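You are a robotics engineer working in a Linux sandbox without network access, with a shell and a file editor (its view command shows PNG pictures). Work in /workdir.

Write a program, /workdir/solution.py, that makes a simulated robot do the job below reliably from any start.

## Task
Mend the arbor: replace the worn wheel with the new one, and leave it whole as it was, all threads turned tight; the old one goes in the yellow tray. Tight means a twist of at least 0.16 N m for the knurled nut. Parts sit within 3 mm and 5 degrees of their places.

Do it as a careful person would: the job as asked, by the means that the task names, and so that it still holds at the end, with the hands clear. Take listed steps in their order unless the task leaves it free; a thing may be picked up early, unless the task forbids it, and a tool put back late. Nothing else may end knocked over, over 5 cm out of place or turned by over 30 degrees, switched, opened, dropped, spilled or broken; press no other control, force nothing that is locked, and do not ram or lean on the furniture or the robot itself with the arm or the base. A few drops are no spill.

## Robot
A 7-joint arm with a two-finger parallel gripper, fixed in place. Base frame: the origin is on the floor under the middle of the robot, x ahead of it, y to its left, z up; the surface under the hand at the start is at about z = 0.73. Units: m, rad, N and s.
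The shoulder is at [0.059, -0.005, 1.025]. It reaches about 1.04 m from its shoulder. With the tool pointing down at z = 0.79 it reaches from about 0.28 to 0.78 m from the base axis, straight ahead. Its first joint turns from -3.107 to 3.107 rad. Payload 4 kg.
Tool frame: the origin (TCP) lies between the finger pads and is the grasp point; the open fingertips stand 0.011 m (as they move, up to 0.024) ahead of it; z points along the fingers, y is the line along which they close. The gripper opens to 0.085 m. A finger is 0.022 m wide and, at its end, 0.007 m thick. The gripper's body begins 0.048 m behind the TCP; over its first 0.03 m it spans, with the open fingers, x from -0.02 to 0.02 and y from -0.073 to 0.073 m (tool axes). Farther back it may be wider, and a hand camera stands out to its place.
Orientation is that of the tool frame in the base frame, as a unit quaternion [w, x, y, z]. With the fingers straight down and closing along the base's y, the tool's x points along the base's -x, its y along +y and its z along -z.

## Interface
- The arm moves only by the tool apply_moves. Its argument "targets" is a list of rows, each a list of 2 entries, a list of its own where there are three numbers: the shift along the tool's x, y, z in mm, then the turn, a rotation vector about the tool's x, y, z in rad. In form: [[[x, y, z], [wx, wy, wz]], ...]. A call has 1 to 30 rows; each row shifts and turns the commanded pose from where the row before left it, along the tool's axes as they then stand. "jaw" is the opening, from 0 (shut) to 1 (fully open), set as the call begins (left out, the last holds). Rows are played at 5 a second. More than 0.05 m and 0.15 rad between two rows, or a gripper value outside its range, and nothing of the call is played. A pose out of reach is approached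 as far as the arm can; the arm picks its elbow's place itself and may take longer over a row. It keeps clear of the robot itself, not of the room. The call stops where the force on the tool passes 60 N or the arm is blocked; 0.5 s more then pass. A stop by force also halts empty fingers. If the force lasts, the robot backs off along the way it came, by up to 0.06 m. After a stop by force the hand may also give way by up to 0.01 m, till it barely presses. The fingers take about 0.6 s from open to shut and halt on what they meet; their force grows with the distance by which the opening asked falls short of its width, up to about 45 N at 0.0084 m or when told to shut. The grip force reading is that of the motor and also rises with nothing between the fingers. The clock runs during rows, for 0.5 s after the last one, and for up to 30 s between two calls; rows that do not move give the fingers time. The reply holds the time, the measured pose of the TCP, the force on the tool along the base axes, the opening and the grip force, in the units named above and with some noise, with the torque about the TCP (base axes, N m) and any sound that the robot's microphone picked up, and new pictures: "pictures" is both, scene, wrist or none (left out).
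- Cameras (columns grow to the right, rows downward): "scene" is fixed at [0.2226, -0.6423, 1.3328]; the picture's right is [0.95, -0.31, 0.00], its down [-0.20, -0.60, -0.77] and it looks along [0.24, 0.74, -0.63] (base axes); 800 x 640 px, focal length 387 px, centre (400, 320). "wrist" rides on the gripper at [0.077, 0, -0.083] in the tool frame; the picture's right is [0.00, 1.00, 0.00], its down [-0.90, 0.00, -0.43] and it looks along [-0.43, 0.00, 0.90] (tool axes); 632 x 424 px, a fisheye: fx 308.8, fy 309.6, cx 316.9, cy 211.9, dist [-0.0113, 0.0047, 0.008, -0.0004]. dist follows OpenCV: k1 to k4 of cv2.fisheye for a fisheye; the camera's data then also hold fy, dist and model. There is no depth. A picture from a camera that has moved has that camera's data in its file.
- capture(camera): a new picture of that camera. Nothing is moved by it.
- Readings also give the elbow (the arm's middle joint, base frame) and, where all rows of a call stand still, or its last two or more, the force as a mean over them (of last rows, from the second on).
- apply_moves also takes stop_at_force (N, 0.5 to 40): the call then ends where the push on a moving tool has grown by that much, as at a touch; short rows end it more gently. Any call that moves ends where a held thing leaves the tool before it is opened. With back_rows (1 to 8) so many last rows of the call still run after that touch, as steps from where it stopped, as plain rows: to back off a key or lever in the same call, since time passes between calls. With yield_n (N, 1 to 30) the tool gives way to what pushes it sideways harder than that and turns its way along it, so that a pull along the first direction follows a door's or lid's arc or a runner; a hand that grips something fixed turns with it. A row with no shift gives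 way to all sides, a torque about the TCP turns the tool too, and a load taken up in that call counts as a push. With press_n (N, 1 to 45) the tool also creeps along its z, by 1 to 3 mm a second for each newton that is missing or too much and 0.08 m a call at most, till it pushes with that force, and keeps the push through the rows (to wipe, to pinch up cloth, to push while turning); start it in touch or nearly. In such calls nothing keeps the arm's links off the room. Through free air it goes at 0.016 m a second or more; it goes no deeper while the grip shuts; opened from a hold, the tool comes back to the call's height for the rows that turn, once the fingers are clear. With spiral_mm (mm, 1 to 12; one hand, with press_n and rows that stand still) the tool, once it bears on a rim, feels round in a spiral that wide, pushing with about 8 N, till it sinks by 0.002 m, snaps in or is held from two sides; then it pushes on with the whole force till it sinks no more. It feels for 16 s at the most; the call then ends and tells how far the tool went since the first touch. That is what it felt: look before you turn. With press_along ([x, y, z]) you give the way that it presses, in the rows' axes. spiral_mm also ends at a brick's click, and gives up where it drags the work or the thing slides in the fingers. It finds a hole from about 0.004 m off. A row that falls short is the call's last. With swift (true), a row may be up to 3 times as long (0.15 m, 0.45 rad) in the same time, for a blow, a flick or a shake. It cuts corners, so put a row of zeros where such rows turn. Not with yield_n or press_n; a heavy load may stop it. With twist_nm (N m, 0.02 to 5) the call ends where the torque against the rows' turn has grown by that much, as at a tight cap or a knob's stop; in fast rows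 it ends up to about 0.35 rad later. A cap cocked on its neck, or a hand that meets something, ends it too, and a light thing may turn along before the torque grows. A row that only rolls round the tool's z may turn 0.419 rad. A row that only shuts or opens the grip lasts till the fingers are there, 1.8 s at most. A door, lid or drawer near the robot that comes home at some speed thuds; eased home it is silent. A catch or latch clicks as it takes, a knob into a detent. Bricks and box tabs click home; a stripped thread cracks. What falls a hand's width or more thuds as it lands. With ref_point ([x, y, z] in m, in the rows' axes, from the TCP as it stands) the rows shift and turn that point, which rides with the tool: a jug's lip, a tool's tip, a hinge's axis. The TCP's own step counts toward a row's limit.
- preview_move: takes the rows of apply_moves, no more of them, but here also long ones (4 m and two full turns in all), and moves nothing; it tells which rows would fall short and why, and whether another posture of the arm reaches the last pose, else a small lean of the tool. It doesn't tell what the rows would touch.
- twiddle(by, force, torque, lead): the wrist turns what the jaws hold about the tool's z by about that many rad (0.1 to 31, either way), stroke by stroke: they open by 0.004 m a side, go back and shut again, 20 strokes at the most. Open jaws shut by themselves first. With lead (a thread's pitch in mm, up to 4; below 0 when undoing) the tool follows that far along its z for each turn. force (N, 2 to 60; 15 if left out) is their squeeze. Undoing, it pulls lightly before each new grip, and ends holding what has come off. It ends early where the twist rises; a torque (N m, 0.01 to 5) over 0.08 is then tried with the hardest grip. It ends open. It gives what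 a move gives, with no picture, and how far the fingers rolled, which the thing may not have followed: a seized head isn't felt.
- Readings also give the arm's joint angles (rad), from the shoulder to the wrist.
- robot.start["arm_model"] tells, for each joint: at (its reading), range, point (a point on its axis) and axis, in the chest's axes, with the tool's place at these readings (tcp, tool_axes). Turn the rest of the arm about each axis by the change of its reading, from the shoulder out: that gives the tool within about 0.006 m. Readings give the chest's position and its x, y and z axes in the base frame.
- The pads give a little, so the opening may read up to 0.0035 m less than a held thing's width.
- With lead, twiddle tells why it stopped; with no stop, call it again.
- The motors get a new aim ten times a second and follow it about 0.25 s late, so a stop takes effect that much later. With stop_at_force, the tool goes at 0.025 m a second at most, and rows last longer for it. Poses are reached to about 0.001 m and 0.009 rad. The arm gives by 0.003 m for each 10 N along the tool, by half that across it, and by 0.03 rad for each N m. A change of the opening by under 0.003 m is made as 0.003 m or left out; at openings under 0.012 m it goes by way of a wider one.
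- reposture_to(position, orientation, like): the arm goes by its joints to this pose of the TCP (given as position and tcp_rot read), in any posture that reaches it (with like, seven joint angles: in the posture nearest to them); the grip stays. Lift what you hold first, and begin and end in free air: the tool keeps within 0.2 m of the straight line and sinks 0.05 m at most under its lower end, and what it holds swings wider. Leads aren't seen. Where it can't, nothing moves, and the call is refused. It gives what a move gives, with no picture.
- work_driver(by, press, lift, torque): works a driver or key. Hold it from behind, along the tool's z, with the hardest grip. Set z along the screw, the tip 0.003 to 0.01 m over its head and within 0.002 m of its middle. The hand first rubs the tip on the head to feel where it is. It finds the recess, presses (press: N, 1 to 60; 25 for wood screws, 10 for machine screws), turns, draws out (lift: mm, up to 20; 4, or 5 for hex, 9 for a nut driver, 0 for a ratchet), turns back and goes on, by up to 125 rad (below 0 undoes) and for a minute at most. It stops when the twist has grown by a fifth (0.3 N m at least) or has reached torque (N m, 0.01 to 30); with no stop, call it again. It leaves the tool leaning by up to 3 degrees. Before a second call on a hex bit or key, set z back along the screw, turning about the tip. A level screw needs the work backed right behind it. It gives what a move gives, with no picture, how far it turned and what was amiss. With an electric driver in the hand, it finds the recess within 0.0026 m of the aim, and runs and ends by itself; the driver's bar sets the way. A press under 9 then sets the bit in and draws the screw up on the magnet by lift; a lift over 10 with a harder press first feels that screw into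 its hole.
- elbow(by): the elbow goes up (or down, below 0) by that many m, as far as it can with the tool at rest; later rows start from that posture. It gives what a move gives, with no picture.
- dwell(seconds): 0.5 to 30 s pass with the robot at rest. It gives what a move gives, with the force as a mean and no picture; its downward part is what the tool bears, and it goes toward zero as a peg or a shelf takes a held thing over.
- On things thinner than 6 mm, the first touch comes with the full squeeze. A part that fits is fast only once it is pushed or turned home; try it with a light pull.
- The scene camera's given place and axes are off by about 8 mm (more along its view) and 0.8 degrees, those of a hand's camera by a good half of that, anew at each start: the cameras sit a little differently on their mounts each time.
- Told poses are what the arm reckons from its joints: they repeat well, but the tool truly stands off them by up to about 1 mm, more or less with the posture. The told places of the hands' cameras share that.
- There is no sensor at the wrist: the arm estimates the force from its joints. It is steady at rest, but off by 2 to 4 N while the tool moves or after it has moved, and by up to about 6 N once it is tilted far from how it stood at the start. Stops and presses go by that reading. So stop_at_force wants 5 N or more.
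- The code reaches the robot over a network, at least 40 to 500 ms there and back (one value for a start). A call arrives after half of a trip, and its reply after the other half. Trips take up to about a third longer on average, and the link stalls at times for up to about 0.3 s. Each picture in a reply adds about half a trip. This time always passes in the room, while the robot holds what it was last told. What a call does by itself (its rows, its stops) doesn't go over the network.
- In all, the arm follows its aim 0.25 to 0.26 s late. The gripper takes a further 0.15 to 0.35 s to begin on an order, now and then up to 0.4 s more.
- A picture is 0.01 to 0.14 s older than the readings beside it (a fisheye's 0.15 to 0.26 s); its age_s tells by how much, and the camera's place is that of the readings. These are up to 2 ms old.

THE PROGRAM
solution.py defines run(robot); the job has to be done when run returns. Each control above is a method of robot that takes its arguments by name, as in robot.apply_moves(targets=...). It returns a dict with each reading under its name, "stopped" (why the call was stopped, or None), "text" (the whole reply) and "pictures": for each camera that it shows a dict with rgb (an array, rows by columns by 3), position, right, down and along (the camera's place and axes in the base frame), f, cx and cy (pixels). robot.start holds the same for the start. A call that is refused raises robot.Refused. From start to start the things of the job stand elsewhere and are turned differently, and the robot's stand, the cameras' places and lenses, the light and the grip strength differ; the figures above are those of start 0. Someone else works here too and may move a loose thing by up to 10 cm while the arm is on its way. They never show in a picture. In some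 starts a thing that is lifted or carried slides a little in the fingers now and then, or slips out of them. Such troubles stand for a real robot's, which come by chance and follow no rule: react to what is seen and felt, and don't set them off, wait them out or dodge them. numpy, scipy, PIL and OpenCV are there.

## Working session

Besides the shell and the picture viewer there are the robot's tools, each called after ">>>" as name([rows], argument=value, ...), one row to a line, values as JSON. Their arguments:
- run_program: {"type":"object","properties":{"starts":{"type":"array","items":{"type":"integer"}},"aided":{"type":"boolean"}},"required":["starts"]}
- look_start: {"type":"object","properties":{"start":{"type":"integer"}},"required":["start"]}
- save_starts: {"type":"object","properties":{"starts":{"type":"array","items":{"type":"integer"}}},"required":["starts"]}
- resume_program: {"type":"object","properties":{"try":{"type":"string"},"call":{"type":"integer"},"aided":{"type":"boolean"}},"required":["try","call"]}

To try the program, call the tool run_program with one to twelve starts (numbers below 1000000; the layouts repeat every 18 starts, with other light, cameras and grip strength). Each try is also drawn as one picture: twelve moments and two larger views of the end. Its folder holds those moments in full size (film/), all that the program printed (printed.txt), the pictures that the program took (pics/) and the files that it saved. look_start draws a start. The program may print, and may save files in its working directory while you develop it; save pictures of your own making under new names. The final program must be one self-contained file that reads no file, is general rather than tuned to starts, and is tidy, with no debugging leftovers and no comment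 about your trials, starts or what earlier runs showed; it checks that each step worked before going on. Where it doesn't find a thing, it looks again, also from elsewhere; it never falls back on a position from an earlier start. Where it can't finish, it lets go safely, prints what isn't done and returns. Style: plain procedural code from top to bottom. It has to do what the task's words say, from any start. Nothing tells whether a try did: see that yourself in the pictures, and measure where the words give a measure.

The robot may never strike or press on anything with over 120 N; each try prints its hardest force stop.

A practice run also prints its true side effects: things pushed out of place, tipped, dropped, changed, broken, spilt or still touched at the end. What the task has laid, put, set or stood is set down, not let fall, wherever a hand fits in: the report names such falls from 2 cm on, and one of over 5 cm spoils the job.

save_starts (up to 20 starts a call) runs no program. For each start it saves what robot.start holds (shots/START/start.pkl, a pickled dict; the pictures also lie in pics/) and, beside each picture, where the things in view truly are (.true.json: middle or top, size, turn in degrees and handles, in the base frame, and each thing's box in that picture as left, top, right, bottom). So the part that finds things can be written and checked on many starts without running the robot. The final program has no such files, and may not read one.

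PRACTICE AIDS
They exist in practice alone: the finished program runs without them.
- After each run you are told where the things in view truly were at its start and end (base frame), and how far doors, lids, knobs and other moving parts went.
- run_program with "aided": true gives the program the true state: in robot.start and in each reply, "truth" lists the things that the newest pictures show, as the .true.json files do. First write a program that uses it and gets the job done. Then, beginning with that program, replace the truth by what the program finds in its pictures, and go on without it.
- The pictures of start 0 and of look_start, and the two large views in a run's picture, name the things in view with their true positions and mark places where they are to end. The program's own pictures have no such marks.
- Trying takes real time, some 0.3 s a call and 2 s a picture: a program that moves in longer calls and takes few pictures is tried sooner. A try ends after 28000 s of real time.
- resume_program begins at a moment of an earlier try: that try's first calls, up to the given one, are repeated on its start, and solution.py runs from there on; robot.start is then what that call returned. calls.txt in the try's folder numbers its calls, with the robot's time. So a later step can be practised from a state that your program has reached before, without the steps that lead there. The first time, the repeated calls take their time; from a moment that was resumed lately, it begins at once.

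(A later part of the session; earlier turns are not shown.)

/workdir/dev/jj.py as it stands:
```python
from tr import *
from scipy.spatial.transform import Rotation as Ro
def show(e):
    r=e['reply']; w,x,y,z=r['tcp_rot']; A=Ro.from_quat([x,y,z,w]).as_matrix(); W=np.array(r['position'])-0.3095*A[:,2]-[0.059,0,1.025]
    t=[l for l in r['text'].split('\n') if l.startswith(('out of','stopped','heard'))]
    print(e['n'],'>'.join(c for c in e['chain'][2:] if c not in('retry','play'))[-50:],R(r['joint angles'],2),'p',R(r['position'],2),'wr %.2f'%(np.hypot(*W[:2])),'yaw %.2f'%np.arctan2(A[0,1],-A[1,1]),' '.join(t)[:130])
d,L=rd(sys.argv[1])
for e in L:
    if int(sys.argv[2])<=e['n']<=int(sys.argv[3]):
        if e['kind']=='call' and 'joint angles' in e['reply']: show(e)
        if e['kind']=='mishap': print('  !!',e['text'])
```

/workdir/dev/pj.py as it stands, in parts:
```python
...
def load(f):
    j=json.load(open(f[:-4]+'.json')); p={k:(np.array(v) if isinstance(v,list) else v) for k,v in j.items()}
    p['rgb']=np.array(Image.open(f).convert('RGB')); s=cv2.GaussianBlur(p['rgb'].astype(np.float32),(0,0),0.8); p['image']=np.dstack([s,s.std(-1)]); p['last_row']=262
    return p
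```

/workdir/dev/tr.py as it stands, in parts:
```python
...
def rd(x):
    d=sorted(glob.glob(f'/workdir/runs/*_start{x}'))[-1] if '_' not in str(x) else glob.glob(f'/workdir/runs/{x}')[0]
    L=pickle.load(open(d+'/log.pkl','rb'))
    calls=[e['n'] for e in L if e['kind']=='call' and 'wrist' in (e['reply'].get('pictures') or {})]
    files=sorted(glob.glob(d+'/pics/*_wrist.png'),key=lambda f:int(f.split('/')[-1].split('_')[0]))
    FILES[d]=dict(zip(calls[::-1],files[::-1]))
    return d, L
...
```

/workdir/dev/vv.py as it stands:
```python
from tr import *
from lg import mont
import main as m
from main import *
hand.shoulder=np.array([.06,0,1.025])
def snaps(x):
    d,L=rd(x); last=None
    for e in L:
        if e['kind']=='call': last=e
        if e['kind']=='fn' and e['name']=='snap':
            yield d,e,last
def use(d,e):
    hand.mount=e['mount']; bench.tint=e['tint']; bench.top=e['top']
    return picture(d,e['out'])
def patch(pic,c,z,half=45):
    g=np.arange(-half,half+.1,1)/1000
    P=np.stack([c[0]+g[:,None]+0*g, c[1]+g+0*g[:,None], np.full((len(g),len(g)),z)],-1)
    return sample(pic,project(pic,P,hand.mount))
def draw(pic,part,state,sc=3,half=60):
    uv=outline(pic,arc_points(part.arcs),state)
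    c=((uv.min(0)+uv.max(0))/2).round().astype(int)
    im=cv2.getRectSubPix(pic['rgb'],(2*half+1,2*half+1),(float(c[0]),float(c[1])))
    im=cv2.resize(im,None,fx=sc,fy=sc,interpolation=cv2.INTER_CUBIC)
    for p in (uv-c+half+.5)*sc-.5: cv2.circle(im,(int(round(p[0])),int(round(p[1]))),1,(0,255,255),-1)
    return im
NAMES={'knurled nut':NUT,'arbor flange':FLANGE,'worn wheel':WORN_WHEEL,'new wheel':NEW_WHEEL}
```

>>> run_program(starts=[4026,4022,4028,4014,1017,1021,61,1019,1020,1012], aided=true)

```text
start 4026: the program ran to its end; ended at 1027 s after 588 calls; force stops 0; side effects: none; picture: runs/033_start4026/film.png
truly, at the start (base frame, m): arbor middle [0.489, -0.005, 0.796], turned -109.0 degrees; new wheel middle [0.564, 0.207, 0.747], turned 133.0 degrees; arbor flange middle [0.489, -0.005, 0.844], turned -109.0 degrees; knurled nut middle [0.489, -0.005, 0.857], turned -109.0 degrees; worn wheel middle [0.489, -0.005, 0.83], turned -109.0 degrees; tray top [0.605, -0.225, 0.734], turned -92.0 degrees; yellow tray middle [0.605, -0.225, 0.745], turned -92.0 degrees
truly, at the end (base frame, m): arbor middle [0.489, -0.005, 0.796], turned -109.0 degrees; new wheel middle [0.489, -0.005, 0.83], turned -162.0 degrees; arbor flange middle [0.489, -0.005, 0.844], turned 157.0 degrees; knurled nut middle [0.489, -0.005, 0.857], turned 132.0 degrees; worn wheel middle [0.605, -0.224, 0.742], turned -109.0 degrees; tray top [0.606, -0.225, 0.734], turned -92.0 degrees; yellow tray middle [0.606, -0.225, 0.745], turned -92.0 degrees
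mode 1
Trying again: the fingers do not get round the nut.
Trying again: the fingers did not close on the nut.
Trying again: the flange lay upside down.
Done: the new wheel is on, the nut is tight and the worn wheel is in the tray.

start 4022: the program ran to its end; ended at 1418 s after 888 calls; force stops 0; side effects: none; picture: runs/033_start4022/film.png
truly, at the start (base frame, m): arbor middle [0.541, -0.136, 0.796], turned -77.0 degrees; new wheel middle [0.492, 0.004, 0.747], turned 6.0 degrees; arbor flange middle [0.541, -0.136, 0.844], turned -77.0 degrees; knurled nut middle [0.541, -0.136, 0.857], turned -77.0 degrees; worn wheel middle [0.541, -0.136, 0.83], turned -77.0 degrees; tray top [0.547, -0.34, 0.734], turned -90.0 degrees; yellow tray middle [0.547, -0.34, 0.745], turned -90.0 degrees
truly, at the end (base frame, m): arbor middle [0.541, -0.136, 0.796], turned -77.0 degrees; new wheel middle [0.541, -0.136, 0.83], turned 24.0 degrees; arbor flange middle [0.541, -0.136, 0.844], turned 28.0 degrees; knurled nut middle [0.468, -0.108, 0.744], turned 178.0 degrees; worn wheel middle [0.548, -0.339, 0.742], turned -61.0 degrees; tray top [0.547, -0.34, 0.734], turned -90.0 degrees; wheel board middle [0.492, 0.097, 0.74], turned -76.0 degrees; yellow tray middle [0.547, -0.34, 0.745], turned -90.0 degrees
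mode 1
Trying again: the flange slipped out of the fingers.
Trying again: the nut slipped out of the fingers.
Trying again: the nut slipped out of the fingers.
Trying again: the fingers do not get round the nut.
Trying again: the fingers do not get round the nut.
Trying again: the fingers do not get round the nut.
Trying again: the fingers do not get round the nut.
Trying again: the fingers do not get round the nut.
Trying again: the fingers do not get round the nut.
Trying again: the flange lay upside down.
Trying again: the fingers do not get round the nut.
Trying again: the fingers do not get round the nut.
Trying again: the fingers do not get round the nut.
Trying again: the fingers do not get round the nut.
Trying again: the fingers do not get round the nut.
Trying again: the fingers do not get round the nut.
Trying again: the fingers do not get round the nut.
Stopped: the fingers do not get round the nut. Not done: put the nut on, tighten the nut, check the tray.

start 4028: the program ran to its end; ended at 988 s after 490 calls; force stops 0; side effects: none; picture: runs/033_start4028/film.png
truly, at the start (base frame, m): arbor middle [0.543, -0.043, 0.796], turned -94.0 degrees; new wheel middle [0.524, 0.208, 0.747], turned 133.0 degrees; arbor flange middle [0.543, -0.043, 0.844], turned -94.0 degrees; knurled nut middle [0.543, -0.043, 0.857], turned -94.0 degrees; worn wheel middle [0.543, -0.043, 0.83], turned -94.0 degrees; tray top [0.624, -0.217, 0.734], turned -68.0 degrees; yellow tray middle [0.624, -0.217, 0.745], turned -68.0 degrees
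truly, at the end (base frame, m): arbor middle [0.543, -0.043, 0.796], turned -94.0 degrees; new wheel middle [0.543, -0.043, 0.83], turned -166.0 degrees; arbor flange middle [0.543, -0.043, 0.844], turned -172.0 degrees; knurled nut middle [0.543, -0.043, 0.857], turned -133.0 degrees; worn wheel middle [0.624, -0.218, 0.742], turned -67.0 degrees; tray top [0.624, -0.217, 0.734], turned -68.0 degrees; yellow tray middle [0.624, -0.217, 0.745], turned -68.0 degrees
mode 1
Trying again: the flange lay upside down.
Trying again: the nut's thread has not caught.
Done: the new wheel is on, the nut is tight and the worn wheel is in the tray.

start 4014: the program ran to its end; ended at 910 s after 500 calls; force stops 0; side effects: none; picture: runs/033_start4014/film.png
truly, at the start (base frame, m): arbor middle [0.569, 0.021, 0.796], turned -80.0 degrees; new wheel middle [0.49, 0.233, 0.747], turned -4.0 degrees; arbor flange middle [0.569, 0.021, 0.844], turned -80.0 degrees; knurled nut middle [0.569, 0.021, 0.857], turned -80.0 degrees; worn wheel middle [0.569, 0.021, 0.83], turned -80.0 degrees; tray top [0.51, -0.231, 0.734], turned -98.0 degrees; yellow tray middle [0.51, -0.231, 0.745], turned -98.0 degrees; end stop middle [0.775, 0.005, 0.752], turned -103.0 degrees
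truly, at the end (base frame, m): arbor middle [0.569, 0.021, 0.796], turned -80.0 degrees; new wheel middle [0.569, 0.021, 0.83], turned 55.0 degrees; arbor flange middle [0.569, 0.021, 0.844], turned 23.0 degrees; knurled nut middle [0.569, 0.021, 0.857], turned -74.0 degrees; worn wheel middle [0.511, -0.231, 0.742], turned -90.0 degrees; tray top [0.51, -0.231, 0.734], turned -98.0 degrees; yellow tray middle [0.51, -0.231, 0.745], turned -98.0 degrees
mode 1
Trying again: the new wheel is not where it was seen.
Trying again: the flange slipped out of the fingers.
Trying again: the nut's thread has not caught.
Trying again: the nut does not sit at its old height.
Done: the new wheel is on, the nut is tight and the worn wheel is in the tray.

start 1017: the program ran to its end; ended at 989 s after 505 calls; force stops 0; side effects: none; picture: runs/033_start1017/film.png
truly, at the start (base frame, m): arbor middle [0.765, -0.058, 0.796], turned -43.0 degrees; new wheel middle [0.7, 0.225, 0.747], turned 178.0 degrees; arbor flange middle [0.765, -0.058, 0.844], turned -43.0 degrees; knurled nut middle [0.765, -0.058, 0.857], turned -43.0 degrees; worn wheel middle [0.765, -0.058, 0.83], turned -43.0 degrees; tray top [0.676, -0.287, 0.734], turned -72.0 degrees
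truly, at the end (base frame, m): arbor middle [0.765, -0.058, 0.796], turned -43.0 degrees; new wheel middle [0.765, -0.059, 0.83], turned -114.0 degrees; arbor flange middle [0.765, -0.058, 0.844], turned 103.0 degrees; knurled nut middle [0.765, -0.058, 0.857], turned -108.0 degrees; worn wheel middle [0.675, -0.286, 0.742], turned -57.0 degrees; tray top [0.676, -0.287, 0.734], turned -72.0 degrees; yellow tray middle [0.676, -0.287, 0.745], turned -72.0 degrees
Trying again: the worn wheel slipped out of the fingers.
mode 1
Trying again: the fingers did not close on the flange.
Trying again: the flange lay upside down.
Trying again: the nut slipped out of the fingers.
Done: the new wheel is on, the nut is tight and the worn wheel is in the tray.

start 1021: the program ran to its end; ended at 921 s after 449 calls; force stops 0; side effects: none; picture: runs/033_start1021/film.png
truly, at the start (base frame, m): arbor middle [0.74, 0.005, 0.796], turned -47.0 degrees; new wheel middle [0.66, 0.232, 0.747], turned -159.0 degrees; arbor flange middle [0.74, 0.005, 0.844], turned -47.0 degrees; knurled nut middle [0.74, 0.005, 0.857], turned -47.0 degrees; worn wheel middle [0.74, 0.005, 0.83], turned -47.0 degrees; tray top [0.753, -0.187, 0.734], turned -123.0 degrees
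truly, at the end (base frame, m): arbor middle [0.74, 0.005, 0.796], turned -47.0 degrees; new wheel middle [0.74, 0.005, 0.83], turned -69.0 degrees; arbor flange middle [0.74, 0.005, 0.844], turned 66.0 degrees; knurled nut middle [0.74, 0.005, 0.857], turned 17.0 degrees; worn wheel middle [0.752, -0.187, 0.742], turned -80.0 degrees; tray top [0.754, -0.187, 0.734], turned -123.0 degrees; yellow tray middle [0.754, -0.187, 0.745], turned -123.0 degrees
mode 0
Trying again: the fingers did not close on the nut.
Trying again: the flange lay upside down.
Done: the new wheel is on, the nut is tight and the worn wheel is in the tray.

start 61: the program ran to its end; ended at 1314 s after 750 calls; force stops 0; side effects: none; picture: runs/033_start61/film.png
truly, at the start (base frame, m): arbor middle [0.633, -0.15, 0.796], turned -95.0 degrees; new wheel middle [0.588, 0.052, 0.747], turned -20.0 degrees; arbor flange middle [0.633, -0.15, 0.844], turned -95.0 degrees; knurled nut middle [0.633, -0.15, 0.857], turned -95.0 degrees; worn wheel middle [0.633, -0.15, 0.83], turned -95.0 degrees; tray top [0.546, -0.331, 0.734], turned -91.0 degrees; wheel board middle [0.621, 0.134, 0.74], turned -76.0 degrees
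truly, at the end (base frame, m): arbor middle [0.633, -0.15, 0.796], turned -95.0 degrees; new wheel middle [0.633, -0.15, 0.83], turned 52.0 degrees; arbor flange middle [0.633, -0.15, 0.844], turned -116.0 degrees; knurled nut middle [0.633, -0.15, 0.857], turned -176.0 degrees; worn wheel middle [0.547, -0.33, 0.742], turned -80.0 degrees; tray top [0.546, -0.331, 0.734], turned -91.0 degrees; yellow tray middle [0.546, -0.331, 0.745], turned -91.0 degrees
mode 1
Trying again: the fingers did not close on the flange.
Trying again: the flange slipped out of the fingers.
Trying again: the flange slipped out of the fingers.
Trying again: the new wheel slipped out of the fingers.
Trying again: the flange slipped out of the fingers.
Trying again: the flange lay upside down.
Trying again: the nut slipped out of the fingers.
Trying again: the fingers do not get round the nut.
Done: the new wheel is on, the nut is tight and the worn wheel is in the tray.

start 1019: the program ran to its end; ended at 1136 s after 604 calls; force stops 0; side effects: none; picture: runs/033_start1019/film.png
truly, at the start (base frame, m): arbor middle [0.545, -0.018, 0.796], turned -31.0 degrees; new wheel middle [0.537, 0.206, 0.747], turned -143.0 degrees; arbor flange middle [0.545, -0.018, 0.844], turned -31.0 degrees; knurled nut middle [0.545, -0.018, 0.857], turned -31.0 degrees; worn wheel middle [0.545, -0.018, 0.83], turned -31.0 degrees; tray top [0.621, -0.252, 0.734], turned -93.0 degrees; wheel board middle [0.58, 0.213, 0.74], turned -72.0 degrees; yellow tray middle [0.621, -0.252, 0.745], turned -93.0 degrees
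truly, at the end (base frame, m): arbor middle [0.545, -0.018, 0.796], turned -31.0 degrees; new wheel middle [0.545, -0.018, 0.83], turned -78.0 degrees; arbor flange middle [0.545, -0.018, 0.844], turned 102.0 degrees; knurled nut middle [0.545, -0.018, 0.857], turned 164.0 degrees; worn wheel middle [0.621, -0.251, 0.742], turned -31.0 degrees; tray top [0.622, -0.252, 0.734], turned -93.0 degrees; yellow tray middle [0.622, -0.252, 0.745], turned -93.0 degrees; end stop middle [0.825, -0.045, 0.752], turned -103.0 degrees
mode 0
Trying again: the nut slipped out of the fingers.
Trying again: the nut slipped out of the fingers.
Trying again: the new wheel slipped out of the fingers.
Trying again: the new wheel slipped out of the fingers.
Trying again: the flange lay upside down.
Trying again: the nut slipped out of the fingers.
Trying again: the nut slipped out of the fingers.
Trying again: the nut's thread has not caught.
Done: the new wheel is on, the nut is tight and the worn wheel is in the tray.

start 1020: the program ran to its end; ended at 1155 s after 618 calls; force stops 0; side effects: none; picture: runs/033_start1020/film.png
truly, at the start (base frame, m): arbor middle [0.489, -0.005, 0.796], turned -109.0 degrees; new wheel middle [0.564, 0.207, 0.747], turned 133.0 degrees; arbor flange middle [0.489, -0.005, 0.844], turned -109.0 degrees; knurled nut middle [0.489, -0.005, 0.857], turned -109.0 degrees; worn wheel middle [0.489, -0.005, 0.83], turned -109.0 degrees; tray top [0.605, -0.225, 0.734], turned -92.0 degrees; yellow tray middle [0.605, -0.225, 0.745], turned -92.0 degrees
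truly, at the end (base frame, m): arbor middle [0.489, -0.005, 0.796], turned -109.0 degrees; new wheel middle [0.489, -0.005, 0.83], turned -161.0 degrees; arbor flange middle [0.489, -0.005, 0.844], turned -57.0 degrees; knurled nut middle [0.489, -0.005, 0.857], turned -49.0 degrees; worn wheel middle [0.607, -0.225, 0.742], turned -110.0 degrees; tray top [0.605, -0.225, 0.734], turned -92.0 degrees; yellow tray middle [0.605, -0.225, 0.745], turned -92.0 degrees
mode 0
Trying again: the nut slipped out of the fingers.
Trying again: the fingers did not close on the flange.
Trying again: the flange lay upside down.
Trying again: the fingers do not get round the nut.
Trying again: the nut slipped out of the fingers.
Done: the new wheel is on, the nut is tight and the worn wheel is in the tray.

start 1012: the program ran to its end; ended at 1143 s after 558 calls; force stops 0; side effects: none; picture: runs/033_start1012/film.png
truly, at the start (base frame, m): arbor middle [0.675, -0.137, 0.796], turned -61.0 degrees; new wheel middle [0.778, 0.06, 0.746], turned -127.0 degrees; arbor flange middle [0.675, -0.137, 0.844], turned -61.0 degrees; knurled nut middle [0.675, -0.137, 0.857], turned -61.0 degrees; worn wheel middle [0.675, -0.137, 0.83], turned -61.0 degrees; tray top [0.7, -0.359, 0.734], turned -93.0 degrees
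truly, at the end (base frame, m): arbor middle [0.675, -0.137, 0.796], turned -61.0 degrees; new wheel middle [0.675, -0.137, 0.83], turned -93.0 degrees; arbor flange middle [0.675, -0.137, 0.844], turned 20.0 degrees; knurled nut middle [0.675, -0.137, 0.857], turned 123.0 degrees; worn wheel middle [0.701, -0.358, 0.742], turned -50.0 degrees; tray top [0.7, -0.359, 0.734], turned -93.0 degrees; yellow tray middle [0.7, -0.359, 0.745], turned -93.0 degrees
mode 0
Trying again: the fingers did not close on the flange.
Trying again: the flange lay upside down.
Trying again: the nut's thread has not caught.
Done: the new wheel is on, the nut is tight and the worn wheel is in the tray.
```

```bash
cd /workdir/dev; python3 t9.py 033 | cut -c1-130; python3 tr.py 033_start4022 300 900 | grep -B3 "!! tip\|!! pick_up: the fingers\|plan_grip" | grep "plan_grip\|close_in>go\|standing_outline" | cut -c1-260 | head -60
```

```text
start1012 tilts [0, 0, 0, 0] Tz [0.43, 0.52, 0.56] [263 the fingers did not close on the flange] [311 the flange lay upside down] 
start1017 tilts [0, 0, 0, 0] Tz [0.44, 0.21, 0.21] [121 the worn wheel slipped out of the finger] at[0.71, -0.2, 0.9] retry>take_o
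start1019 tilts [0, 0, 0, 0] Tz [0.31, 0.38, 0.19] [215 the nut slipped out of the fingers] at[0.41, 0.068, 0.767] retry>put_on>re
start1020 tilts [0, 0, 0, 0] Tz [-0.05, 0.39, 0.14] [204 the nut slipped out of the fingers] at[0.423, 0.123, 0.803] retry>put_on>
start1021 tilts [0, 0, 0, 0] Tz [0.21, 0.51, 0.26] [181 the fingers did not close on the nut] [285 the flange lay upside down]
start4014 tilts [0, 0, 0, 0] Tz [0.12, 0.24, 0.08] [219 the new wheel is not where it was seen] [301 the flange slipped out of the
start4022 tilts [90, 0, 0, 0] Tz [] [149 the flange slipped out of the fingers] at[0.403, -0.175, 0.8] retry>put_on>retry>pick_up 
start4026 tilts [0, 0, 0, 0] Tz [-0.13, 0.43, 0.07] [219 the fingers do not get round the nut] [307 the fingers did not close on t
start4028 tilts [0, 0, 0, 0] Tz [-0.16, 0.39, 0.17] [311 the flange lay upside down] [391 the nut's thread has not caught]
3_start61 tilts [0, 0, 0, 0] Tz [0.02, 0.62, 0.2] [155 the fingers did not close on the flange] [187 the flange slipped out of the
   standing_outline [array([ 0.46649998, -0.1075    ]), array([2.22044605e-16, 1.00000000e+00, 0.00000000e+00])]
   standing_outline [array([ 0.46649998, -0.1075    ]), array([2.22044605e-16, 1.00000000e+00, 0.00000000e+00])]
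   plan_grip [array([ 0.46622442, -0.10222591,  0.76668266]), np.float64(-1.5185950529333838), np.float64(0.45)]
330 573s run>put_on>pick_up>lay_flat>tip>close_in>go x13 {'stop_at_force': 7} p[0.4667, -0.098, 0.7764] F[1.0, -0.0, -0.0] Tz0.08 w0.0403 stopped in row 11: the force on the tool changed by as much as was ask
331 574s run>put_on>pick_up>lay_flat>tip>close_in>go x4 {'stop_at_force': 7} p[0.4666, -0.098, 0.7765] F[1.0, -1.0, -0.0] Tz0.17 w0.0403 stopped in row 3: the force on the tool changed by as much as was aske
332 575s run>put_on>pick_up>lay_flat>tip>close_in>go x2  p[0.4645, -0.0825, 0.8069] F[2.0, -1.0, 1.0] Tz0.11 w0.0403 
   standing_outline [array([ 0.46649998, -0.1075    ]), array([2.22044605e-16, 1.00000000e+00, 0.00000000e+00])]
   standing_outline [array([ 0.46649998, -0.1075    ]), array([2.22044605e-16, 1.00000000e+00, 0.00000000e+00])]
   plan_grip [array([ 0.46622442, -0.10222591,  0.76668266]), np.float64(-1.5185950529333838), np.float64(0.45)]
365 621s run>put_on>pick_up>lay_flat>tip>close_in>go x13 {'stop_at_force': 7} p[0.467, -0.0967, 0.7764] F[1.0, 1.0, -0.0] Tz0.23 w0.0403 stopped in row 11: the force on the tool changed by as much as was ask
366 622s run>put_on>pick_up>lay_flat>tip>close_in>go x4 {'stop_at_force': 7} p[0.4667, -0.0971, 0.7764] F[-0.0, -0.0, -0.0] Tz0.29 w0.0403 stopped in row 2: the force on the tool changed by as much as was aske
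367 623s run>put_on>pick_up>lay_flat>tip>close_in>go x2  p[0.4651, -0.0832, 0.8076] F[1.0, -0.0, -2.0] Tz0.23 w0.0403 
   standing_outline [array([ 0.46649998, -0.108     ]), array([2.22044605e-16, 1.00000000e+00, 0.00000000e+00])]
   standing_outline [array([ 0.46649998, -0.108     ]), array([2.22044605e-16, 1.00000000e+00, 0.00000000e+00])]
   plan_grip [array([ 0.46624194, -0.10746508,  0.76419109]), np.float64(2.0202554351300366), np.float64(-0.05)]
398 668s run>put_on>pick_up>lay_flat>tip>close_in>go x13 {'stop_at_force': 7} p[0.4658, -0.1075, 0.7749] F[1.0, 2.0, 1.0] Tz0.17 w0.0396 stopped in row 12: the force on the tool changed by as much as was ask
399 669s run>put_on>pick_up>lay_flat>tip>close_in>go x4 {'stop_at_force': 7} p[0.4658, -0.1077, 0.775] F[-0.0, -1.0, 1.0] Tz0.12 w0.0396 stopped in row 3: the force on the tool changed by as much as was aske
400 670s run>put_on>pick_up>lay_flat>tip>close_in>go x2  p[0.465, -0.1055, 0.8084] F[0.0, -0.0, 0.0] Tz-0.03 w0.0396 
   standing_outline [array([ 0.46700001, -0.1075    ]), array([2.22044605e-16, 1.00000000e+00, 0.00000000e+00])]
   standing_outline [array([ 0.46700001, -0.1075    ]), array([2.22044605e-16, 1.00000000e+00, 0.00000000e+00])]
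   plan_grip [array([ 0.46542424, -0.10832699,  0.76491986]), np.float64(-2.6582912298082495), np.float64(-0.15000000000000002)]
431 718s run>put_on>pick_up>lay_flat>tip>close_in>go x13 {'stop_at_force': 7} p[0.4651, -0.1097, 0.7725] F[1.0, -2.0, 1.0] Tz0.21 w0.0407 stopped in row 12: the force on the tool changed by as much as was ask
432 719s run>put_on>pick_up>lay_flat>tip>close_in>go x3 {'stop_at_force': 7} p[0.4646, -0.1094, 0.7725] F[2.0, -1.0, 0.0] Tz0.21 w0.0407 stopped in row 2: the force on the tool changed by as much as was aske
433 720s run>put_on>pick_up>lay_flat>tip>close_in>go x3  p[0.4591, -0.1118, 0.8092] F[0.0, -2.0, -2.0] Tz0.21 w0.0407 
   standing_outline [array([ 0.4675, -0.108 ]), array([2.22044605e-16, 1.00000000e+00, 0.00000000e+00])]
   standing_outline [array([ 0.4675, -0.108 ]), array([2.22044605e-16, 1.00000000e+00, 0.00000000e+00])]
   plan_grip [array([ 0.46732409, -0.10215135,  0.76691566]), np.float64(1.6008648183727585), np.float64(-0.5)]
464 767s run>put_on>pick_up>lay_flat>tip>close_in>go x13 {'stop_at_force': 7} p[0.4684, -0.0973, 0.7764] F[3.0, -0.0, -1.0] Tz-0.09 w0.0403 stopped in row 12: the force on the tool changed by as much as was ask
465 768s run>put_on>pick_up>lay_flat>tip>close_in>go x4 {'stop_at_force': 7} p[0.4681, -0.0973, 0.7769] F[0.0, -0.0, -0.0] Tz0.14 w0.04 stopped in row 3: the force on the tool changed by as much as was aske
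466 769s run>put_on>pick_up>lay_flat>tip>close_in>go x2  p[0.4659, -0.0804, 0.8059] F[1.0, -2.0, 0.0] Tz0.1 w0.0403 
   plan_grip [array([0.48970357, 0.00333652, 0.75825951]), np.float64(-0.17223364820618967), np.float64(0.0)]
   plan_grip [array([0.48993575, 0.00322776, 0.76206803]), np.float64(0.9675091484295584), np.float64(-6.162975822039155e-33)]
   plan_grip [array([0.49024587, 0.0030698 , 0.7628979 ]), np.float64(0.9671365356267034), np.float64(-6.162975822039155e-33)]
   standing_outline [array([ 0.375     , -0.17750001]), array([2.22044605e-16, 1.00000000e+00, 0.00000000e+00])]
   standing_outline [array([ 0.375     , -0.17750001]), array([2.22044605e-16, 1.00000000e+00, 0.00000000e+00])]
   plan_grip [array([ 0.375     , -0.17750001,  0.766     ]), np.float64(-1.5932785862705607), np.float64(0.0)]
   plan_grip [array([ 0.3861542 , -0.08975111,  0.75627273]), np.float64(-0.26861199816260894), np.float64(0.0)]
   plan_grip [array([ 0.38605606, -0.08976239,  0.75619224]), np.float64(-0.26872120664381904), np.float64(0.0)]
   plan_grip [array([ 0.38681394, -0.09380899,  0.75772162]), np.float64(-0.2796069655712087), np.float64(0.0)]
   plan_grip [array([ 0.38656966, -0.09369928,  0.75463414]), np.float64(-0.27949498019372215), np.float64(3.0814879110195774e-33)]
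   standing_outline [array([ 0.46700001, -0.1075    ]), array([2.22044605e-16, 1.00000000e+00, 0.00000000e+00])]
   standing_outline [array([ 0.46700001, -0.1075    ]), array([2.22044605e-16, 1.00000000e+00, 0.00000000e+00])]
   plan_grip [array([ 0.46672284, -0.102226  ,  0.76668266]), np.float64(-1.5182912298082485), np.float64(0.45)]
646 1061s put_on>put_on>pick_up>lay_flat>tip>close_in>go x13 {'stop_at_force': 7} p[0.4677, -0.0979, 0.7766] F[1.0, 0.0, 0.0] Tz0.1 w0.0403 stopped in row 12: the force on the tool changed by as much as was ask
647 1062s put_on>put_on>pick_up>lay_flat>tip>close_in>go x4 {'stop_at_force': 7} p[0.4678, -0.0977, 0.7765] F[1.0, 2.0, -0.0] Tz0.07 w0.0403 stopped in row 2: the force on the tool changed by as much as was aske
648 1063s put_on>put_on>pick_up>lay_flat>tip>close_in>go x2  p[0.4648, -0.0825, 0.8069] F[1.0, 0.0, -1.0] Tz0.11 w0.0403 
   standing_outline [array([ 0.46700001, -0.108     ]), array([2.22044605e-16, 1.00000000e+00, 0.00000000e+00])]
   standing_outline [array([ 0.46700001, -0.108     ]), array([2.22044605e-16, 1.00000000e+00, 0.00000000e+00])]
   plan_grip [array([ 0.4667289 , -0.10272568,  0.76668266]), np.float64(-1.5194395143968065), np.float64(0.45)]
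679 1108s put_on>put_on>pick_up>lay_flat>tip>close_in>go x13 {'stop_at_force': 7} p[0.4674, -0.0979, 0.7763] F[0.0, -1.0, -1.0] Tz0.31 w0.0403 stopped in row 12: the force on the tool changed by as much as was ask
680 1108s put_on>put_on>pick_up>lay_flat>tip>close_in>go x4 {'stop_at_force': 7} p[0.4667, -0.098, 0.7767] F[-1.0, -0.0, -0.0] Tz0.04 w0.0403 stopped in row 2: the force on the tool changed by as much as was aske
681 1110s put_on>put_on>pick_up>lay_flat>tip>close_in>go x2  p[0.4662, -0.0837, 0.8069] F[0.0, 2.0, -2.0] Tz0.23 w0.0403 
   standing_outline [array([ 0.46700001, -0.1075    ]), array([2.22044605e-16, 1.00000000e+00, 0.00000000e+00])]
   standing_outline [array([ 0.46700001, -0.1075    ]), array([2.22044605e-16, 1.00000000e+00, 0.00000000e+00])]
   plan_grip [array([ 0.46672284, -0.102226  ,  0.76668266]), np.float64(-1.5182912298082485), np.float64(0.45)]
712 1154s put_on>put_on>pick_up>lay_flat>tip>close_in>go x13 {'stop_at_force': 7} p[0.4668, -0.0971, 0.7766] F[-0.0, 2.0, -0.0] Tz0.2 w0.0407 stopped in row 12: the force on the tool changed by as much as was ask
713 1155s put_on>put_on>pick_up>lay_flat>tip>close_in>go x4 {'stop_at_force': 7} p[0.4669, -0.097, 0.7766] F[-0.0, 3.0, 2.0] Tz0.22 w0.0403 stopped in row 3: the force on the tool changed by as much as was aske
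714 1156s put_on>put_on>pick_up>lay_flat>tip>close_in>go x2  p[0.4653, -0.0834, 0.8064] F[1.0, -0.0, 0.0] Tz0.05 w0.0403 
   standing_outline [array([ 0.46600002, -0.1075    ]), array([2.22044605e-16, 1.00000000e+00, 0.00000000e+00])]
   standing_outline [array([ 0.46600002, -0.1075    ]), array([2.22044605e-16, 1.00000000e+00, 0.00000000e+00])]
```

View /workdir/runs/033_start4022/film.png

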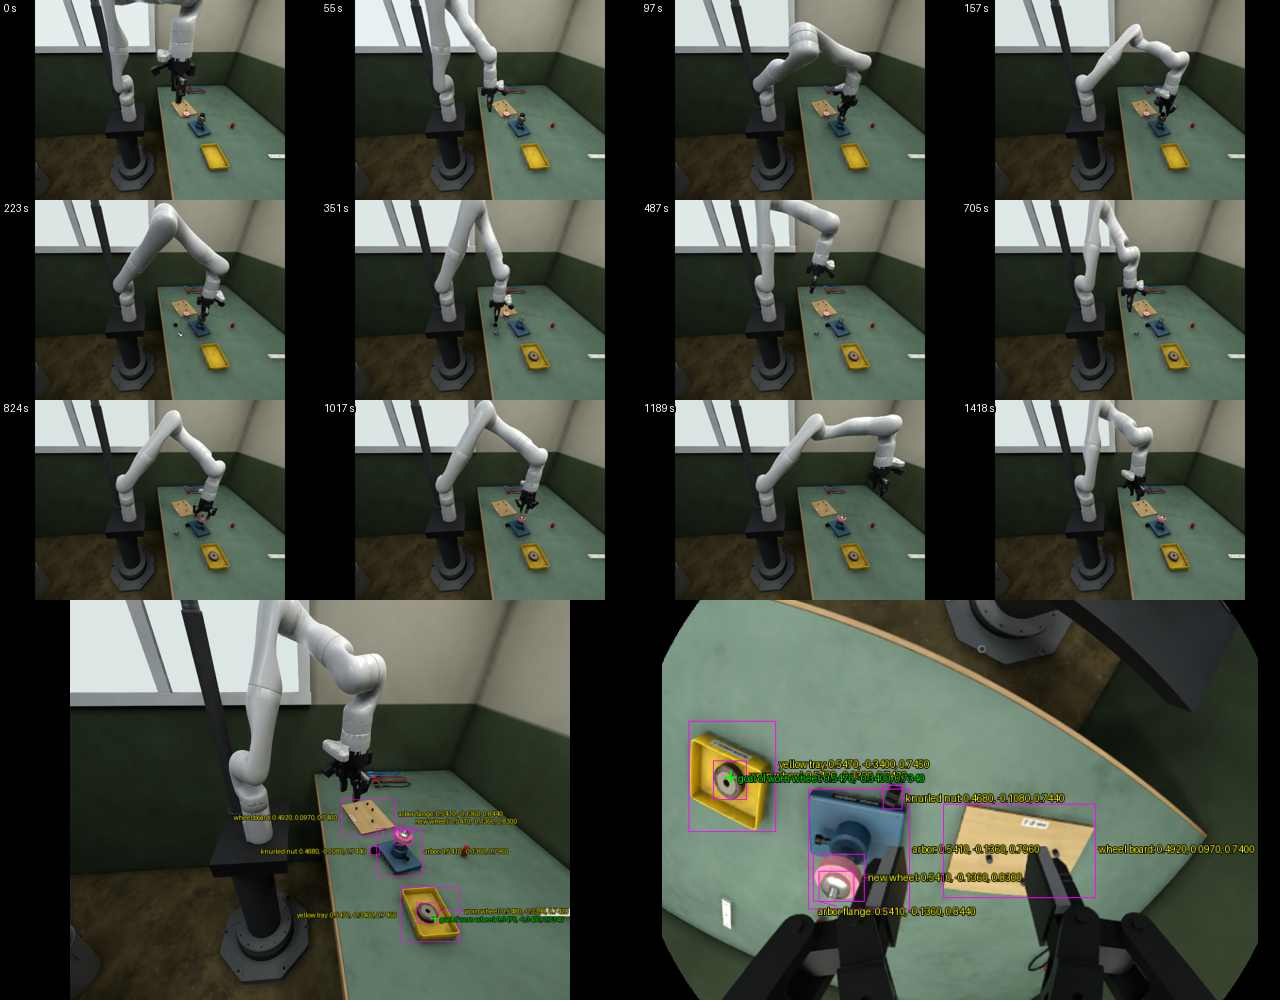

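```bash
cd /workdir/dev; python3 - <<'EOF'
import pickle
s=pickle.load(open('/workdir/shots/1000/start.pkl','rb')); print(s['arm_model']['range'])
EOF
python3 jj.py 033_start4022 424 434; python3 jj.py 033_start4022 394 400;  python3 jj.py 033_start4022 40 60 | cut -c1-150; python3 tr.py 033_start4014 380 500 | grep -v SNAP | grep -B12 -A6 "!! tighten" | cut -c1-200
```

```text
[[-3.05433, 3.05433], [-2.19911, 2.19911], [-3.05433, 3.05433], [0.03491, 2.53073], [-3.05433, 3.05433], [-2.04204, 2.04204], [-3.05433, 3.05433]]
425 put_on>pick_up>lay_flat>search>look>travel>go [0.8, 0.46, 1.45, 2.12, -0.7, 0.88, 0.76] p [0.42, -0.1, 0.93] wr 0.32 yaw -0.27 
427 put_on>pick_up>lay_flat>tip>travel>go [0.55, 1.0, 1.71, 1.98, -1.14, 1.51, -1.21] p [0.46, -0.11, 0.9] wr 0.38 yaw -2.66 
428 put_on>pick_up>lay_flat>tip>travel>go [0.5, 1.13, 1.56, 2.07, -1.32, 1.41, -1.1] p [0.46, -0.11, 0.82] wr 0.38 yaw -2.66 
429 put_on>pick_up>lay_flat>tip>close_in>set_opening [0.5, 1.13, 1.56, 2.07, -1.32, 1.41, -1.1] p [0.46, -0.11, 0.82] wr 0.38 yaw -2.66 
430 put_on>pick_up>lay_flat>tip>close_in>go [0.48, 1.14, 1.53, 2.08, -1.34, 1.41, -1.09] p [0.46, -0.11, 0.81] wr 0.38 yaw -2.66 
431 put_on>pick_up>lay_flat>tip>close_in>go [0.48, 1.21, 1.46, 2.09, -1.44, 1.37, -1.07] p [0.47, -0.11, 0.77] wr 0.39 yaw -2.66 stopped in row 12: the force on the tool changed by as much as was asked; the commanded pose now lies on the row's line, as far al
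432 put_on>pick_up>lay_flat>tip>close_in>go [0.48, 1.2, 1.46, 2.09, -1.44, 1.36, -1.07] p [0.46, -0.11, 0.77] wr 0.39 yaw -2.66 stopped in row 2: the force on the tool changed by as much as was asked; the commanded pose now lies on the row's line, as far alo
433 put_on>pick_up>lay_flat>tip>close_in>go [0.48, 1.13, 1.52, 2.08, -1.34, 1.4, -1.09] p [0.46, -0.11, 0.81] wr 0.38 yaw -2.66 
  !! the fingers do not get round the nut
  !! the fingers do not get round the nut
  !! the fingers do not get round the nut
434 put_on>pick_up>search>look>rise>go [0.55, 0.98, 1.69, 1.98, -1.13, 1.49, -1.22] p [0.46, -0.11, 0.9] wr 0.38 yaw -2.66 
394 put_on>pick_up>lay_flat>tip>travel>go [0.18, 0.44, 0.56, 1.87, -0.26, 0.87, 2.52] p [0.46, -0.11, 0.9] wr 0.41 yaw 2.02 
395 put_on>pick_up>lay_flat>tip>travel>go [0.11, 0.59, 0.48, 1.96, -0.37, 0.64, 2.61] p [0.47, -0.11, 0.82] wr 0.41 yaw 2.02 
396 put_on>pick_up>lay_flat>tip>close_in>set_opening [0.11, 0.59, 0.48, 1.97, -0.37, 0.64, 2.61] p [0.47, -0.11, 0.82] wr 0.41 yaw 2.02 
397 put_on>pick_up>lay_flat>tip>close_in>go [0.09, 0.61, 0.45, 1.97, -0.39, 0.61, 2.63] p [0.47, -0.1, 0.81] wr 0.41 yaw 2.02 
398 put_on>pick_up>lay_flat>tip>close_in>go [0.05, 0.68, 0.42, 1.99, -0.46, 0.53, 2.7] p [0.47, -0.11, 0.77] wr 0.41 yaw 2.02 stopped in row 12: the force on the tool changed by as much as was asked; the commanded pose now lies on the row's line, as far al
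399 put_on>pick_up>lay_flat>tip>close_in>go [0.06, 0.68, 0.42, 1.99, -0.46, 0.52, 2.68] p [0.47, -0.11, 0.78] wr 0.41 yaw 2.01 stopped in row 3: the force on the tool changed by as much as was asked; the commanded pose now lies on the row's line, as far alo
400 put_on>pick_up>lay_flat>tip>close_in>go [0.1, 0.61, 0.47, 1.96, -0.39, 0.62, 2.63] p [0.46, -0.11, 0.81] wr 0.41 yaw 2.03 
  !! the fingers do not get round the nut
  !! the fingers do not get round the nut
  !! the fingers do not get round the nut
40 take_off>lift_off>reach_for_stack>lower>go [-0.09, 0.62, 0.3, 1.58, -0.21, 0.97, -2.22] p [0.54, -0.14, 0.88] wr 0.50 yaw -2.68 
41 take_off>lift_off>unscrew>grip>set_opening [-0.09, 0.62, 0.3, 1.58, -0.21, 0.97, -2.22] p [0.54, -0.14, 0.88] wr 0.50 yaw -2.68 
42 take_off>lift_off>unscrew>roll [-0.88, 0.93, -1.17, 1.55, 0.89, 1.26, 1.7] p [0.54, -0.14, 0.88] wr 0.50 yaw 2.12 
43 take_off>lift_off>unscrew>release>set_opening [-0.88, 0.93, -1.16, 1.55, 0.89, 1.26, 1.69] p [0.54, -0.14, 0.88] wr 0.50 yaw 2.12 
44 take_off>lift_off>unscrew>roll [0.4, 0.93, 1.3, 1.6, -0.92, 1.33, -1.65] p [0.54, -0.14, 0.88] wr 0.50 yaw -2.68 
45 take_off>lift_off>unscrew>go [0.39, 0.94, 1.28, 1.6, -0.92, 1.33, -1.64] p [0.54, -0.14, 0.88] wr 0.50 yaw -2.67 
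46 take_off>lift_off>unscrew>grip>set_opening [0.39, 0.94, 1.28, 1.6, -0.92, 1.33, -1.64] p [0.54, -0.14, 0.88] wr 0.50 yaw -2.67 
47 take_off>lift_off>unscrew>roll [-0.92, 1.03, -1.32, 1.54, 1.0, 1.37, 1.63] p [0.54, -0.14, 0.88] wr 0.50 yaw 2.13 
48 take_off>lift_off>unscrew>release>set_opening [-0.92, 1.03, -1.32, 1.54, 1.0, 1.36, 1.64] p [0.54, -0.14, 0.88] wr 0.50 yaw 2.14 
49 take_off>lift_off>unscrew>roll [0.39, 0.91, 1.26, 1.6, -0.9, 1.31, -1.68] p [0.54, -0.14, 0.88] wr 0.50 yaw -2.70 
50 take_off>lift_off>unscrew>go [0.38, 0.91, 1.25, 1.6, -0.9, 1.31, -1.66] p [0.54, -0.14, 0.88] wr 0.50 yaw -2.68 
51 take_off>lift_off>unscrew>grip>set_opening [0.38, 0.91, 1.25, 1.6, -0.9, 1.31, -1.66] p [0.54, -0.14, 0.88] wr 0.50 yaw -2.68 
52 take_off>lift_off>unscrew>roll [-0.87, 0.93, -1.16, 1.54, 0.87, 1.26, 1.72] p [0.54, -0.13, 0.88] wr 0.50 yaw 2.13 
53 take_off>lift_off>unscrew>release>set_opening [-0.87, 0.93, -1.15, 1.54, 0.87, 1.26, 1.72] p [0.54, -0.14, 0.88] wr 0.50 yaw 2.13 
54 take_off>lift_off>unscrew>roll [0.39, 0.91, 1.26, 1.6, -0.89, 1.31, -1.67] p [0.54, -0.14, 0.88] wr 0.50 yaw -2.68 
55 take_off>lift_off>unscrew>go [0.38, 0.91, 1.25, 1.6, -0.89, 1.31, -1.66] p [0.54, -0.14, 0.88] wr 0.50 yaw -2.67 
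56 take_off>lift_off>unscrew>grip>set_opening [0.38, 0.91, 1.25, 1.6, -0.89, 1.31, -1.66] p [0.54, -0.14, 0.88] wr 0.50 yaw -2.67 
57 take_off>lift_off>unscrew>roll [-0.9, 1.0, -1.27, 1.54, 0.97, 1.34, 1.64] p [0.54, -0.14, 0.88] wr 0.50 yaw 2.12 
58 take_off>lift_off>unscrew>release>set_opening [-0.9, 0.99, -1.27, 1.54, 0.97, 1.34, 1.64] p [0.54, -0.14, 0.88] wr 0.50 yaw 2.12 
59 take_off>lift_off>unscrew>roll [0.38, 0.9, 1.25, 1.59, -0.88, 1.31, -1.67] p [0.54, -0.14, 0.89] wr 0.50 yaw -2.67 
60 take_off>lift_off>unscrew>go [0.38, 0.91, 1.25, 1.59, -0.88, 1.3, -1.68] p [0.54, -0.14, 0.88] wr 0.50 yaw -2.68 
442 796s run>tighten>roll x12 {'twist_nm': 0.25} p[0.569, 0.0215, 0.883] F[1.0, 0.0, 3.0] Tz-0.19 w0.028 stopped in row 9: the torque grew by the amount asked; the commanded p
443 799s run>tighten>roll x12  p[0.5691, 0.0216, 0.8829] F[1.0, 2.0, 2.0] Tz-0.03 w0.028 
444 801s run>tighten>roll x6  p[0.5691, 0.0216, 0.8828] F[-1.0, -0.0, 3.0] Tz-0.08 w0.028 
445 803s run>tighten>roll x6  p[0.5692, 0.0217, 0.8828] F[0.0, -1.0, 2.0] Tz-0.37 w0.028 
446 804s run>tighten>release>set_opening x1 {'jaw': 0.459} p[0.5692, 0.0217, 0.8828] F[0.0, -1.0, 2.0] Tz-0.38 w0.0388 
447 805s run>tighten>stack_height>rise>go x2  p[0.5688, 0.0215, 0.9004] F[0.0, 2.0, 0.0] Tz-0.23 w0.0388 
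448 806s run>tighten>stack_height>set_opening x1 {'jaw': 0.212} p[0.5689, 0.0214, 0.9003] F[-0.0, 2.0, 0.0] Tz-0.23 w0.0181 
449 807s run>tighten>stack_height>travel>go x2  p[0.569, 0.0204, 0.9004] F[-1.0, 3.0, 1.0] Tz-0.18 w0.0181 
450 809s run>tighten>stack_height>lower>go x22 {'stop_at_force': 7} p[0.5687, 0.0203, 0.8938] F[0.0, -1.0, 4.0] Tz-0.13 w0.0176 stopped in row 5: the force on the tool changed by as much as was aske
451 810s run>tighten>stack_height>lower>go x19 {'stop_at_force': 7} p[0.5691, 0.0203, 0.8937] F[-0.0, 0.0, 4.0] Tz-0.08 w0.0181 stopped in row 3: the force on the tool changed by as much as was aske
452 811s run>tighten>stack_height>go x2  p[0.569, 0.0214, 0.8962] F[-1.0, 0.0, 1.0] Tz-0.18 w0.0181 
   stack_height 0.8695
   !! tighten: the nut does not sit at its old height
   stack_height 0.8695
453 812s run>tighten>reach_for_stack>rise>go x2  p[0.5693, 0.0212, 0.9006] F[1.0, -1.0, 1.0] Tz-0.22 w0.0181 
454 813s run>tighten>reach_for_stack>set_opening x1 {'jaw': 0.471} p[0.5684, 0.0211, 0.9] F[-1.0, 2.0, 0.0] Tz-0.21 w0.04 
455 819s run>tighten>reach_for_stack>travel>go x28  p[0.5686, 0.0209, 0.9005] F[0.0, 2.0, 2.0] Tz-0.22 w0.04 
456 820s run>tighten>reach_for_stack>travel>go x2  p[0.5686, 0.0207, 0.8997] F[-1.0, 1.0, 2.0] Tz-0.25 w0.04 
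457 822s run>tighten>reach_for_stack>lower>go x7 {'stop_at_force': 7} p[0.5689, 0.0212, 0.8824] F[1.0, 0.0, 3.0] Tz-0.17 w0.04 
```

```bash
cd /workdir/dev; cat > t20.py <<'EOF'
import os
from tr import *
for dd in sorted(glob.glob('/workdir/runs/03[0-9]_start*')+glob.glob('/workdir/runs/02[1-4]_start*')):
    if not os.path.exists(dd+'/log.pkl'): continue
    d,L=rd(dd.split('/')[-1]); C=[e for e in L if e['kind']=='call' and 'tighten' in e['chain']]
    out=[]; tq=[]
    for e in C:
        if e['chain'][-2]=='roll' and 'twist_nm' in e['kw']:
            st=e['reply']['stopped']; tq=[]
            out.append('|'+(st.split()[3].rstrip(':') if st else '-'))
        elif e['chain'][-2]=='roll' and e['reply']['width']<0.03: tq.append(e['reply']['wrist_torque'][2])
        elif 'release' in e['chain'] and tq:
            out.append('('+','.join('%.2f'%(t-e['reply']['wrist_torque'][2]) for t in tq)+')'); tq=[]
    if out: print(dd[-13:],''.join(out))
EOF
python3 t20.py | cut -c1-190
```

```text
022_start1003 |-|-|-|-|-|-|-|-|5(0.55,0.00,0.01)
022_start1008 |-|-|-|-|-|6(-0.14,-0.14,0.02)|-|-|5(0.05,0.00,0.02)|3(0.29,0.43,0.31)
022_start1009 |-|-|-|-|-|-|-|-|7(0.19,0.07,0.44)
022_start1012 |-|-|-|7(-0.03,-0.05,0.02)|-|-|-|-|10(0.11,0.37,0.33)
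022_start1013 |-|-|-|8(0.11,0.02,0.06)|-|-|-|12(-0.04,-0.01,0.02)|8(0.52,0.16,0.24)
022_start1017 |-|-|-|-|-|-|-|-|6(0.48,0.30,0.65)
022_start1021 |-|-|-|-|-|-|-|-|7(0.01,-0.03,0.00)|-|-|-|-|-|-|-|-|-|-|10(-0.16,-0.08,0.00)|-|12(-0.06,-0.15,0.00)|-|-|-|-|-|-|-|-|-|-|-|-|-|-|-|-|-|-|-|-|-|-|-|-|-|-|-|-|-|-|-|-|-|-|-|-|-|-|
022_start1023 |-|-|3(-0.03,0.07,0.02)|-|5(0.13,0.00,0.00)|9(0.20,0.20,0.06)|-|-|-|-|-|-|6(0.15,0.51,0.23)
022_start1024 |-|-|-|-|-|-|-|-|6(0.04,0.44,0.30)
022_start1042 |-|-|8(0.09,0.16,0.00)|-|-|-|-|-|2(-0.14,-0.17,0.01)|5(0.44,0.31,0.05)
024_start1008 |2(-0.02,0.04,0.02)|3(-0.15,-0.11,0.01)|4(-0.04,-0.11,0.03)|-|-|-|-|5(-0.02,-0.06,0.01)|12(-0.11,-0.05,0.02)|-|8(0.07,0.44,0.30)
024_start1009 |-|-|-|12(-0.11,-0.02,0.00)|-|-|-|-|3(-0.04,0.53,0.36)
024_start1022 |-|-|-|-|-|7(0.02,-0.06,0.05)|-|-|7(-0.05,0.07,0.12)|3(0.04,0.61,0.32)
024_start1023 |-|4(0.21,0.15,0.01)|-|-|3(0.06,-0.03,-0.03)|11(0.05,-0.16,0.03)|-|-|-|4(0.23,-0.12,0.48)
024_start1044 |-|-|-|-|-|-|-|-|6(0.17,0.39,0.23)
030_start3996 |-|11(0.06,0.14,0.00)|-|9(-0.02,0.03,0.00)|-|3(-0.14,-0.19,0.00)|-|-|-|3(0.24,-0.01,0.45)
030_start4004 |3(-0.02,0.00,0.01)|-|4(0.23,0.04,0.02)|3(-0.03,0.03,0.14)|5(-0.01,0.06,0.01)|-|-|-|-|-|8(-0.07,0.48,0.22)
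030_start4008 |-|-|-|-|-|-|-|-|7(0.26,0.22,0.43)
030_start4010 |-|-|-|-|-|-|-|-|6(0.16,0.28,0.46)
030_start4014 |-|-|-|-|-|-|-|5(0.21,0.09,0.01)|11(0.25,0.34,0.22)
030_start4022 |-|-|-|-|4(-0.11,0.05,0.01)|-|-|-|13(0.17,0.53,0.22)
030_start4025 |-|-|-|-|-|-|-|-|6(-0.13,0.39,0.36)
030_start4026 |-|-|10(0.07,0.10,-0.02)|-|-|-|-|-|7(0.12,0.39,0.19)
030_start4028 |-|-|11(-0.22,-0.05,0.00)|-|-|-|-|-|3(-0.03,0.17,0.31)
030_start4044 |-|-|-|-|-|-|-|-|6(0.21,-0.02,0.41)
031_start1009 |-|-|-|-|4(-0.20,-0.10,-0.03)|-|4(0.06,-0.03,0.01)|-|-|6(-0.13,0.48,0.25)
031_start1022 |-|-|-|-|-|-|-|-|8(-0.12,-0.05,0.06)|2(0.49,0.40,0.18)
031_start1023 |-|11(0.06,-0.02,0.03)|-|7(-0.12,-0.08,0.03)|-|-|-|-|9(0.39,0.22,0.12)
031_start1042 |-|-|-|-|-|8(0.04,0.18,0.01)|2(-0.01,0.21,0.01)|-|-|2(0.04,0.12,0.18)|2(0.50,0.15,0.32)
031_start2003 |-|-|-|-|-|-|-|-|7(-0.01,0.48,0.29)
031_start2005 |-|-|-|-|4(-0.08,-0.05,0.01)|-|-|-|12(0.27,0.47,0.09)
031_start3018 |-|-|-|-|-|-|-|-|6(0.24,0.05,0.37)
031_start3036 |-|-|-|-|-|-|-|-|5(0.49,0.27,0.16)
031_start4004 |-|-|-|-|-|-|-|-|7(0.06,0.48,0.31)
031_start4007 |-|-|3(-0.11,-0.09,0.01)|-|-|-|-|-|-|3(0.51,0.42,0.21)
031_start4025 |-|7(0.03,-0.03,0.03)|-|-|-|-|-|-|-|2(0.15,0.52,0.29)
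032_start1003 |-|2(-0.06,0.10,0.00)|-|-|-|-|-|-|-|2(0.21,0.46,0.23)
032_start1017 |-|-|-|-|-|-|-|-|-|3(0.18,0.02,0.39)
032_start1021 |-|-|-|-|-|-|-|-|6(0.47,0.17,0.24)
032_start1044 |-|-|-|-|-|-|-|-|6(0.27,-0.07,0.48)
032_start2002 |-|-|-|-|-|-|-|-|6(0.35,0.19,0.45)
032_start2007 |-|-|-|-|-|-|-|-|6(0.42,0.13,0.43)
032_start4008 |-|-|-|-|-|-|-|-|6(0.22,0.46,0.17)
032_start4010 |-|-|-|-|-|-|-|-|6(0.17,0.42,0.23)
032_start4044 |-|-|-|-|-|-|-|-|9(0.04,0.28,0.25)|2(-0.18,0.56,0.29)
s/032_start58 |7(-0.08,0.04,-0.01)|-|-|-|-|-|-|-|10(0.20,0.56,0.48)
s/032_start59 |-|-|-|-|-|-|-|-|5(0.66,0.20,0.05)
s/032_start61 |-|-|2(0.14,0.24,0.04)|4(0.07,0.10,0.12)|-|-|-|-|-|9(0.20,0.65,0.37)
033_start1012 |4(-0.08,0.01,0.01)|-|5(-0.19,-0.23,0.02)|7(0.10,0.15,0.02)|11(0.27,0.08,0.01)|-|12(0.28,0.22,0.01)|12(-0.14,-0.08,0.01)|-|11(0.21,0.30,0.34)
033_start1017 |-|-|-|-|-|-|-|-|5(0.44,0.21,0.21)
033_start1019 |-|-|-|-|-|-|-|-|4(0.36,0.43,0.24)
033_start1020 |-|-|-|-|-|-|-|12(-0.13,-0.11,0.02)|5(0.13,0.57,0.32)
033_start1021 |-|-|-|-|-|-|-|10(-0.08,-0.09,0.00)|5(0.16,0.46,0.21)
033_start4014 |-|-|9(0.35,0.30,0.01)|-|-|-|-|-|7(0.32,0.44,0.28)
033_start4026 |-|5(-0.04,0.02,0.07)|-|-|-|-|-|-|12(0.07,0.63,0.27)
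033_start4028 |-|-|-|-|-|-|-|-|7(-0.09,0.46,0.24)
s/033_start61 |11(0.14,0.19,0.02)|-|-|-|8(-0.14,-0.06,-0.14)|5(-0.06,0.05,0.07)|8(-0.20,-0.12,0.01)|-|-|4(-0.05,0.23,0.27)|2(0.00,0.60,0.18)
```

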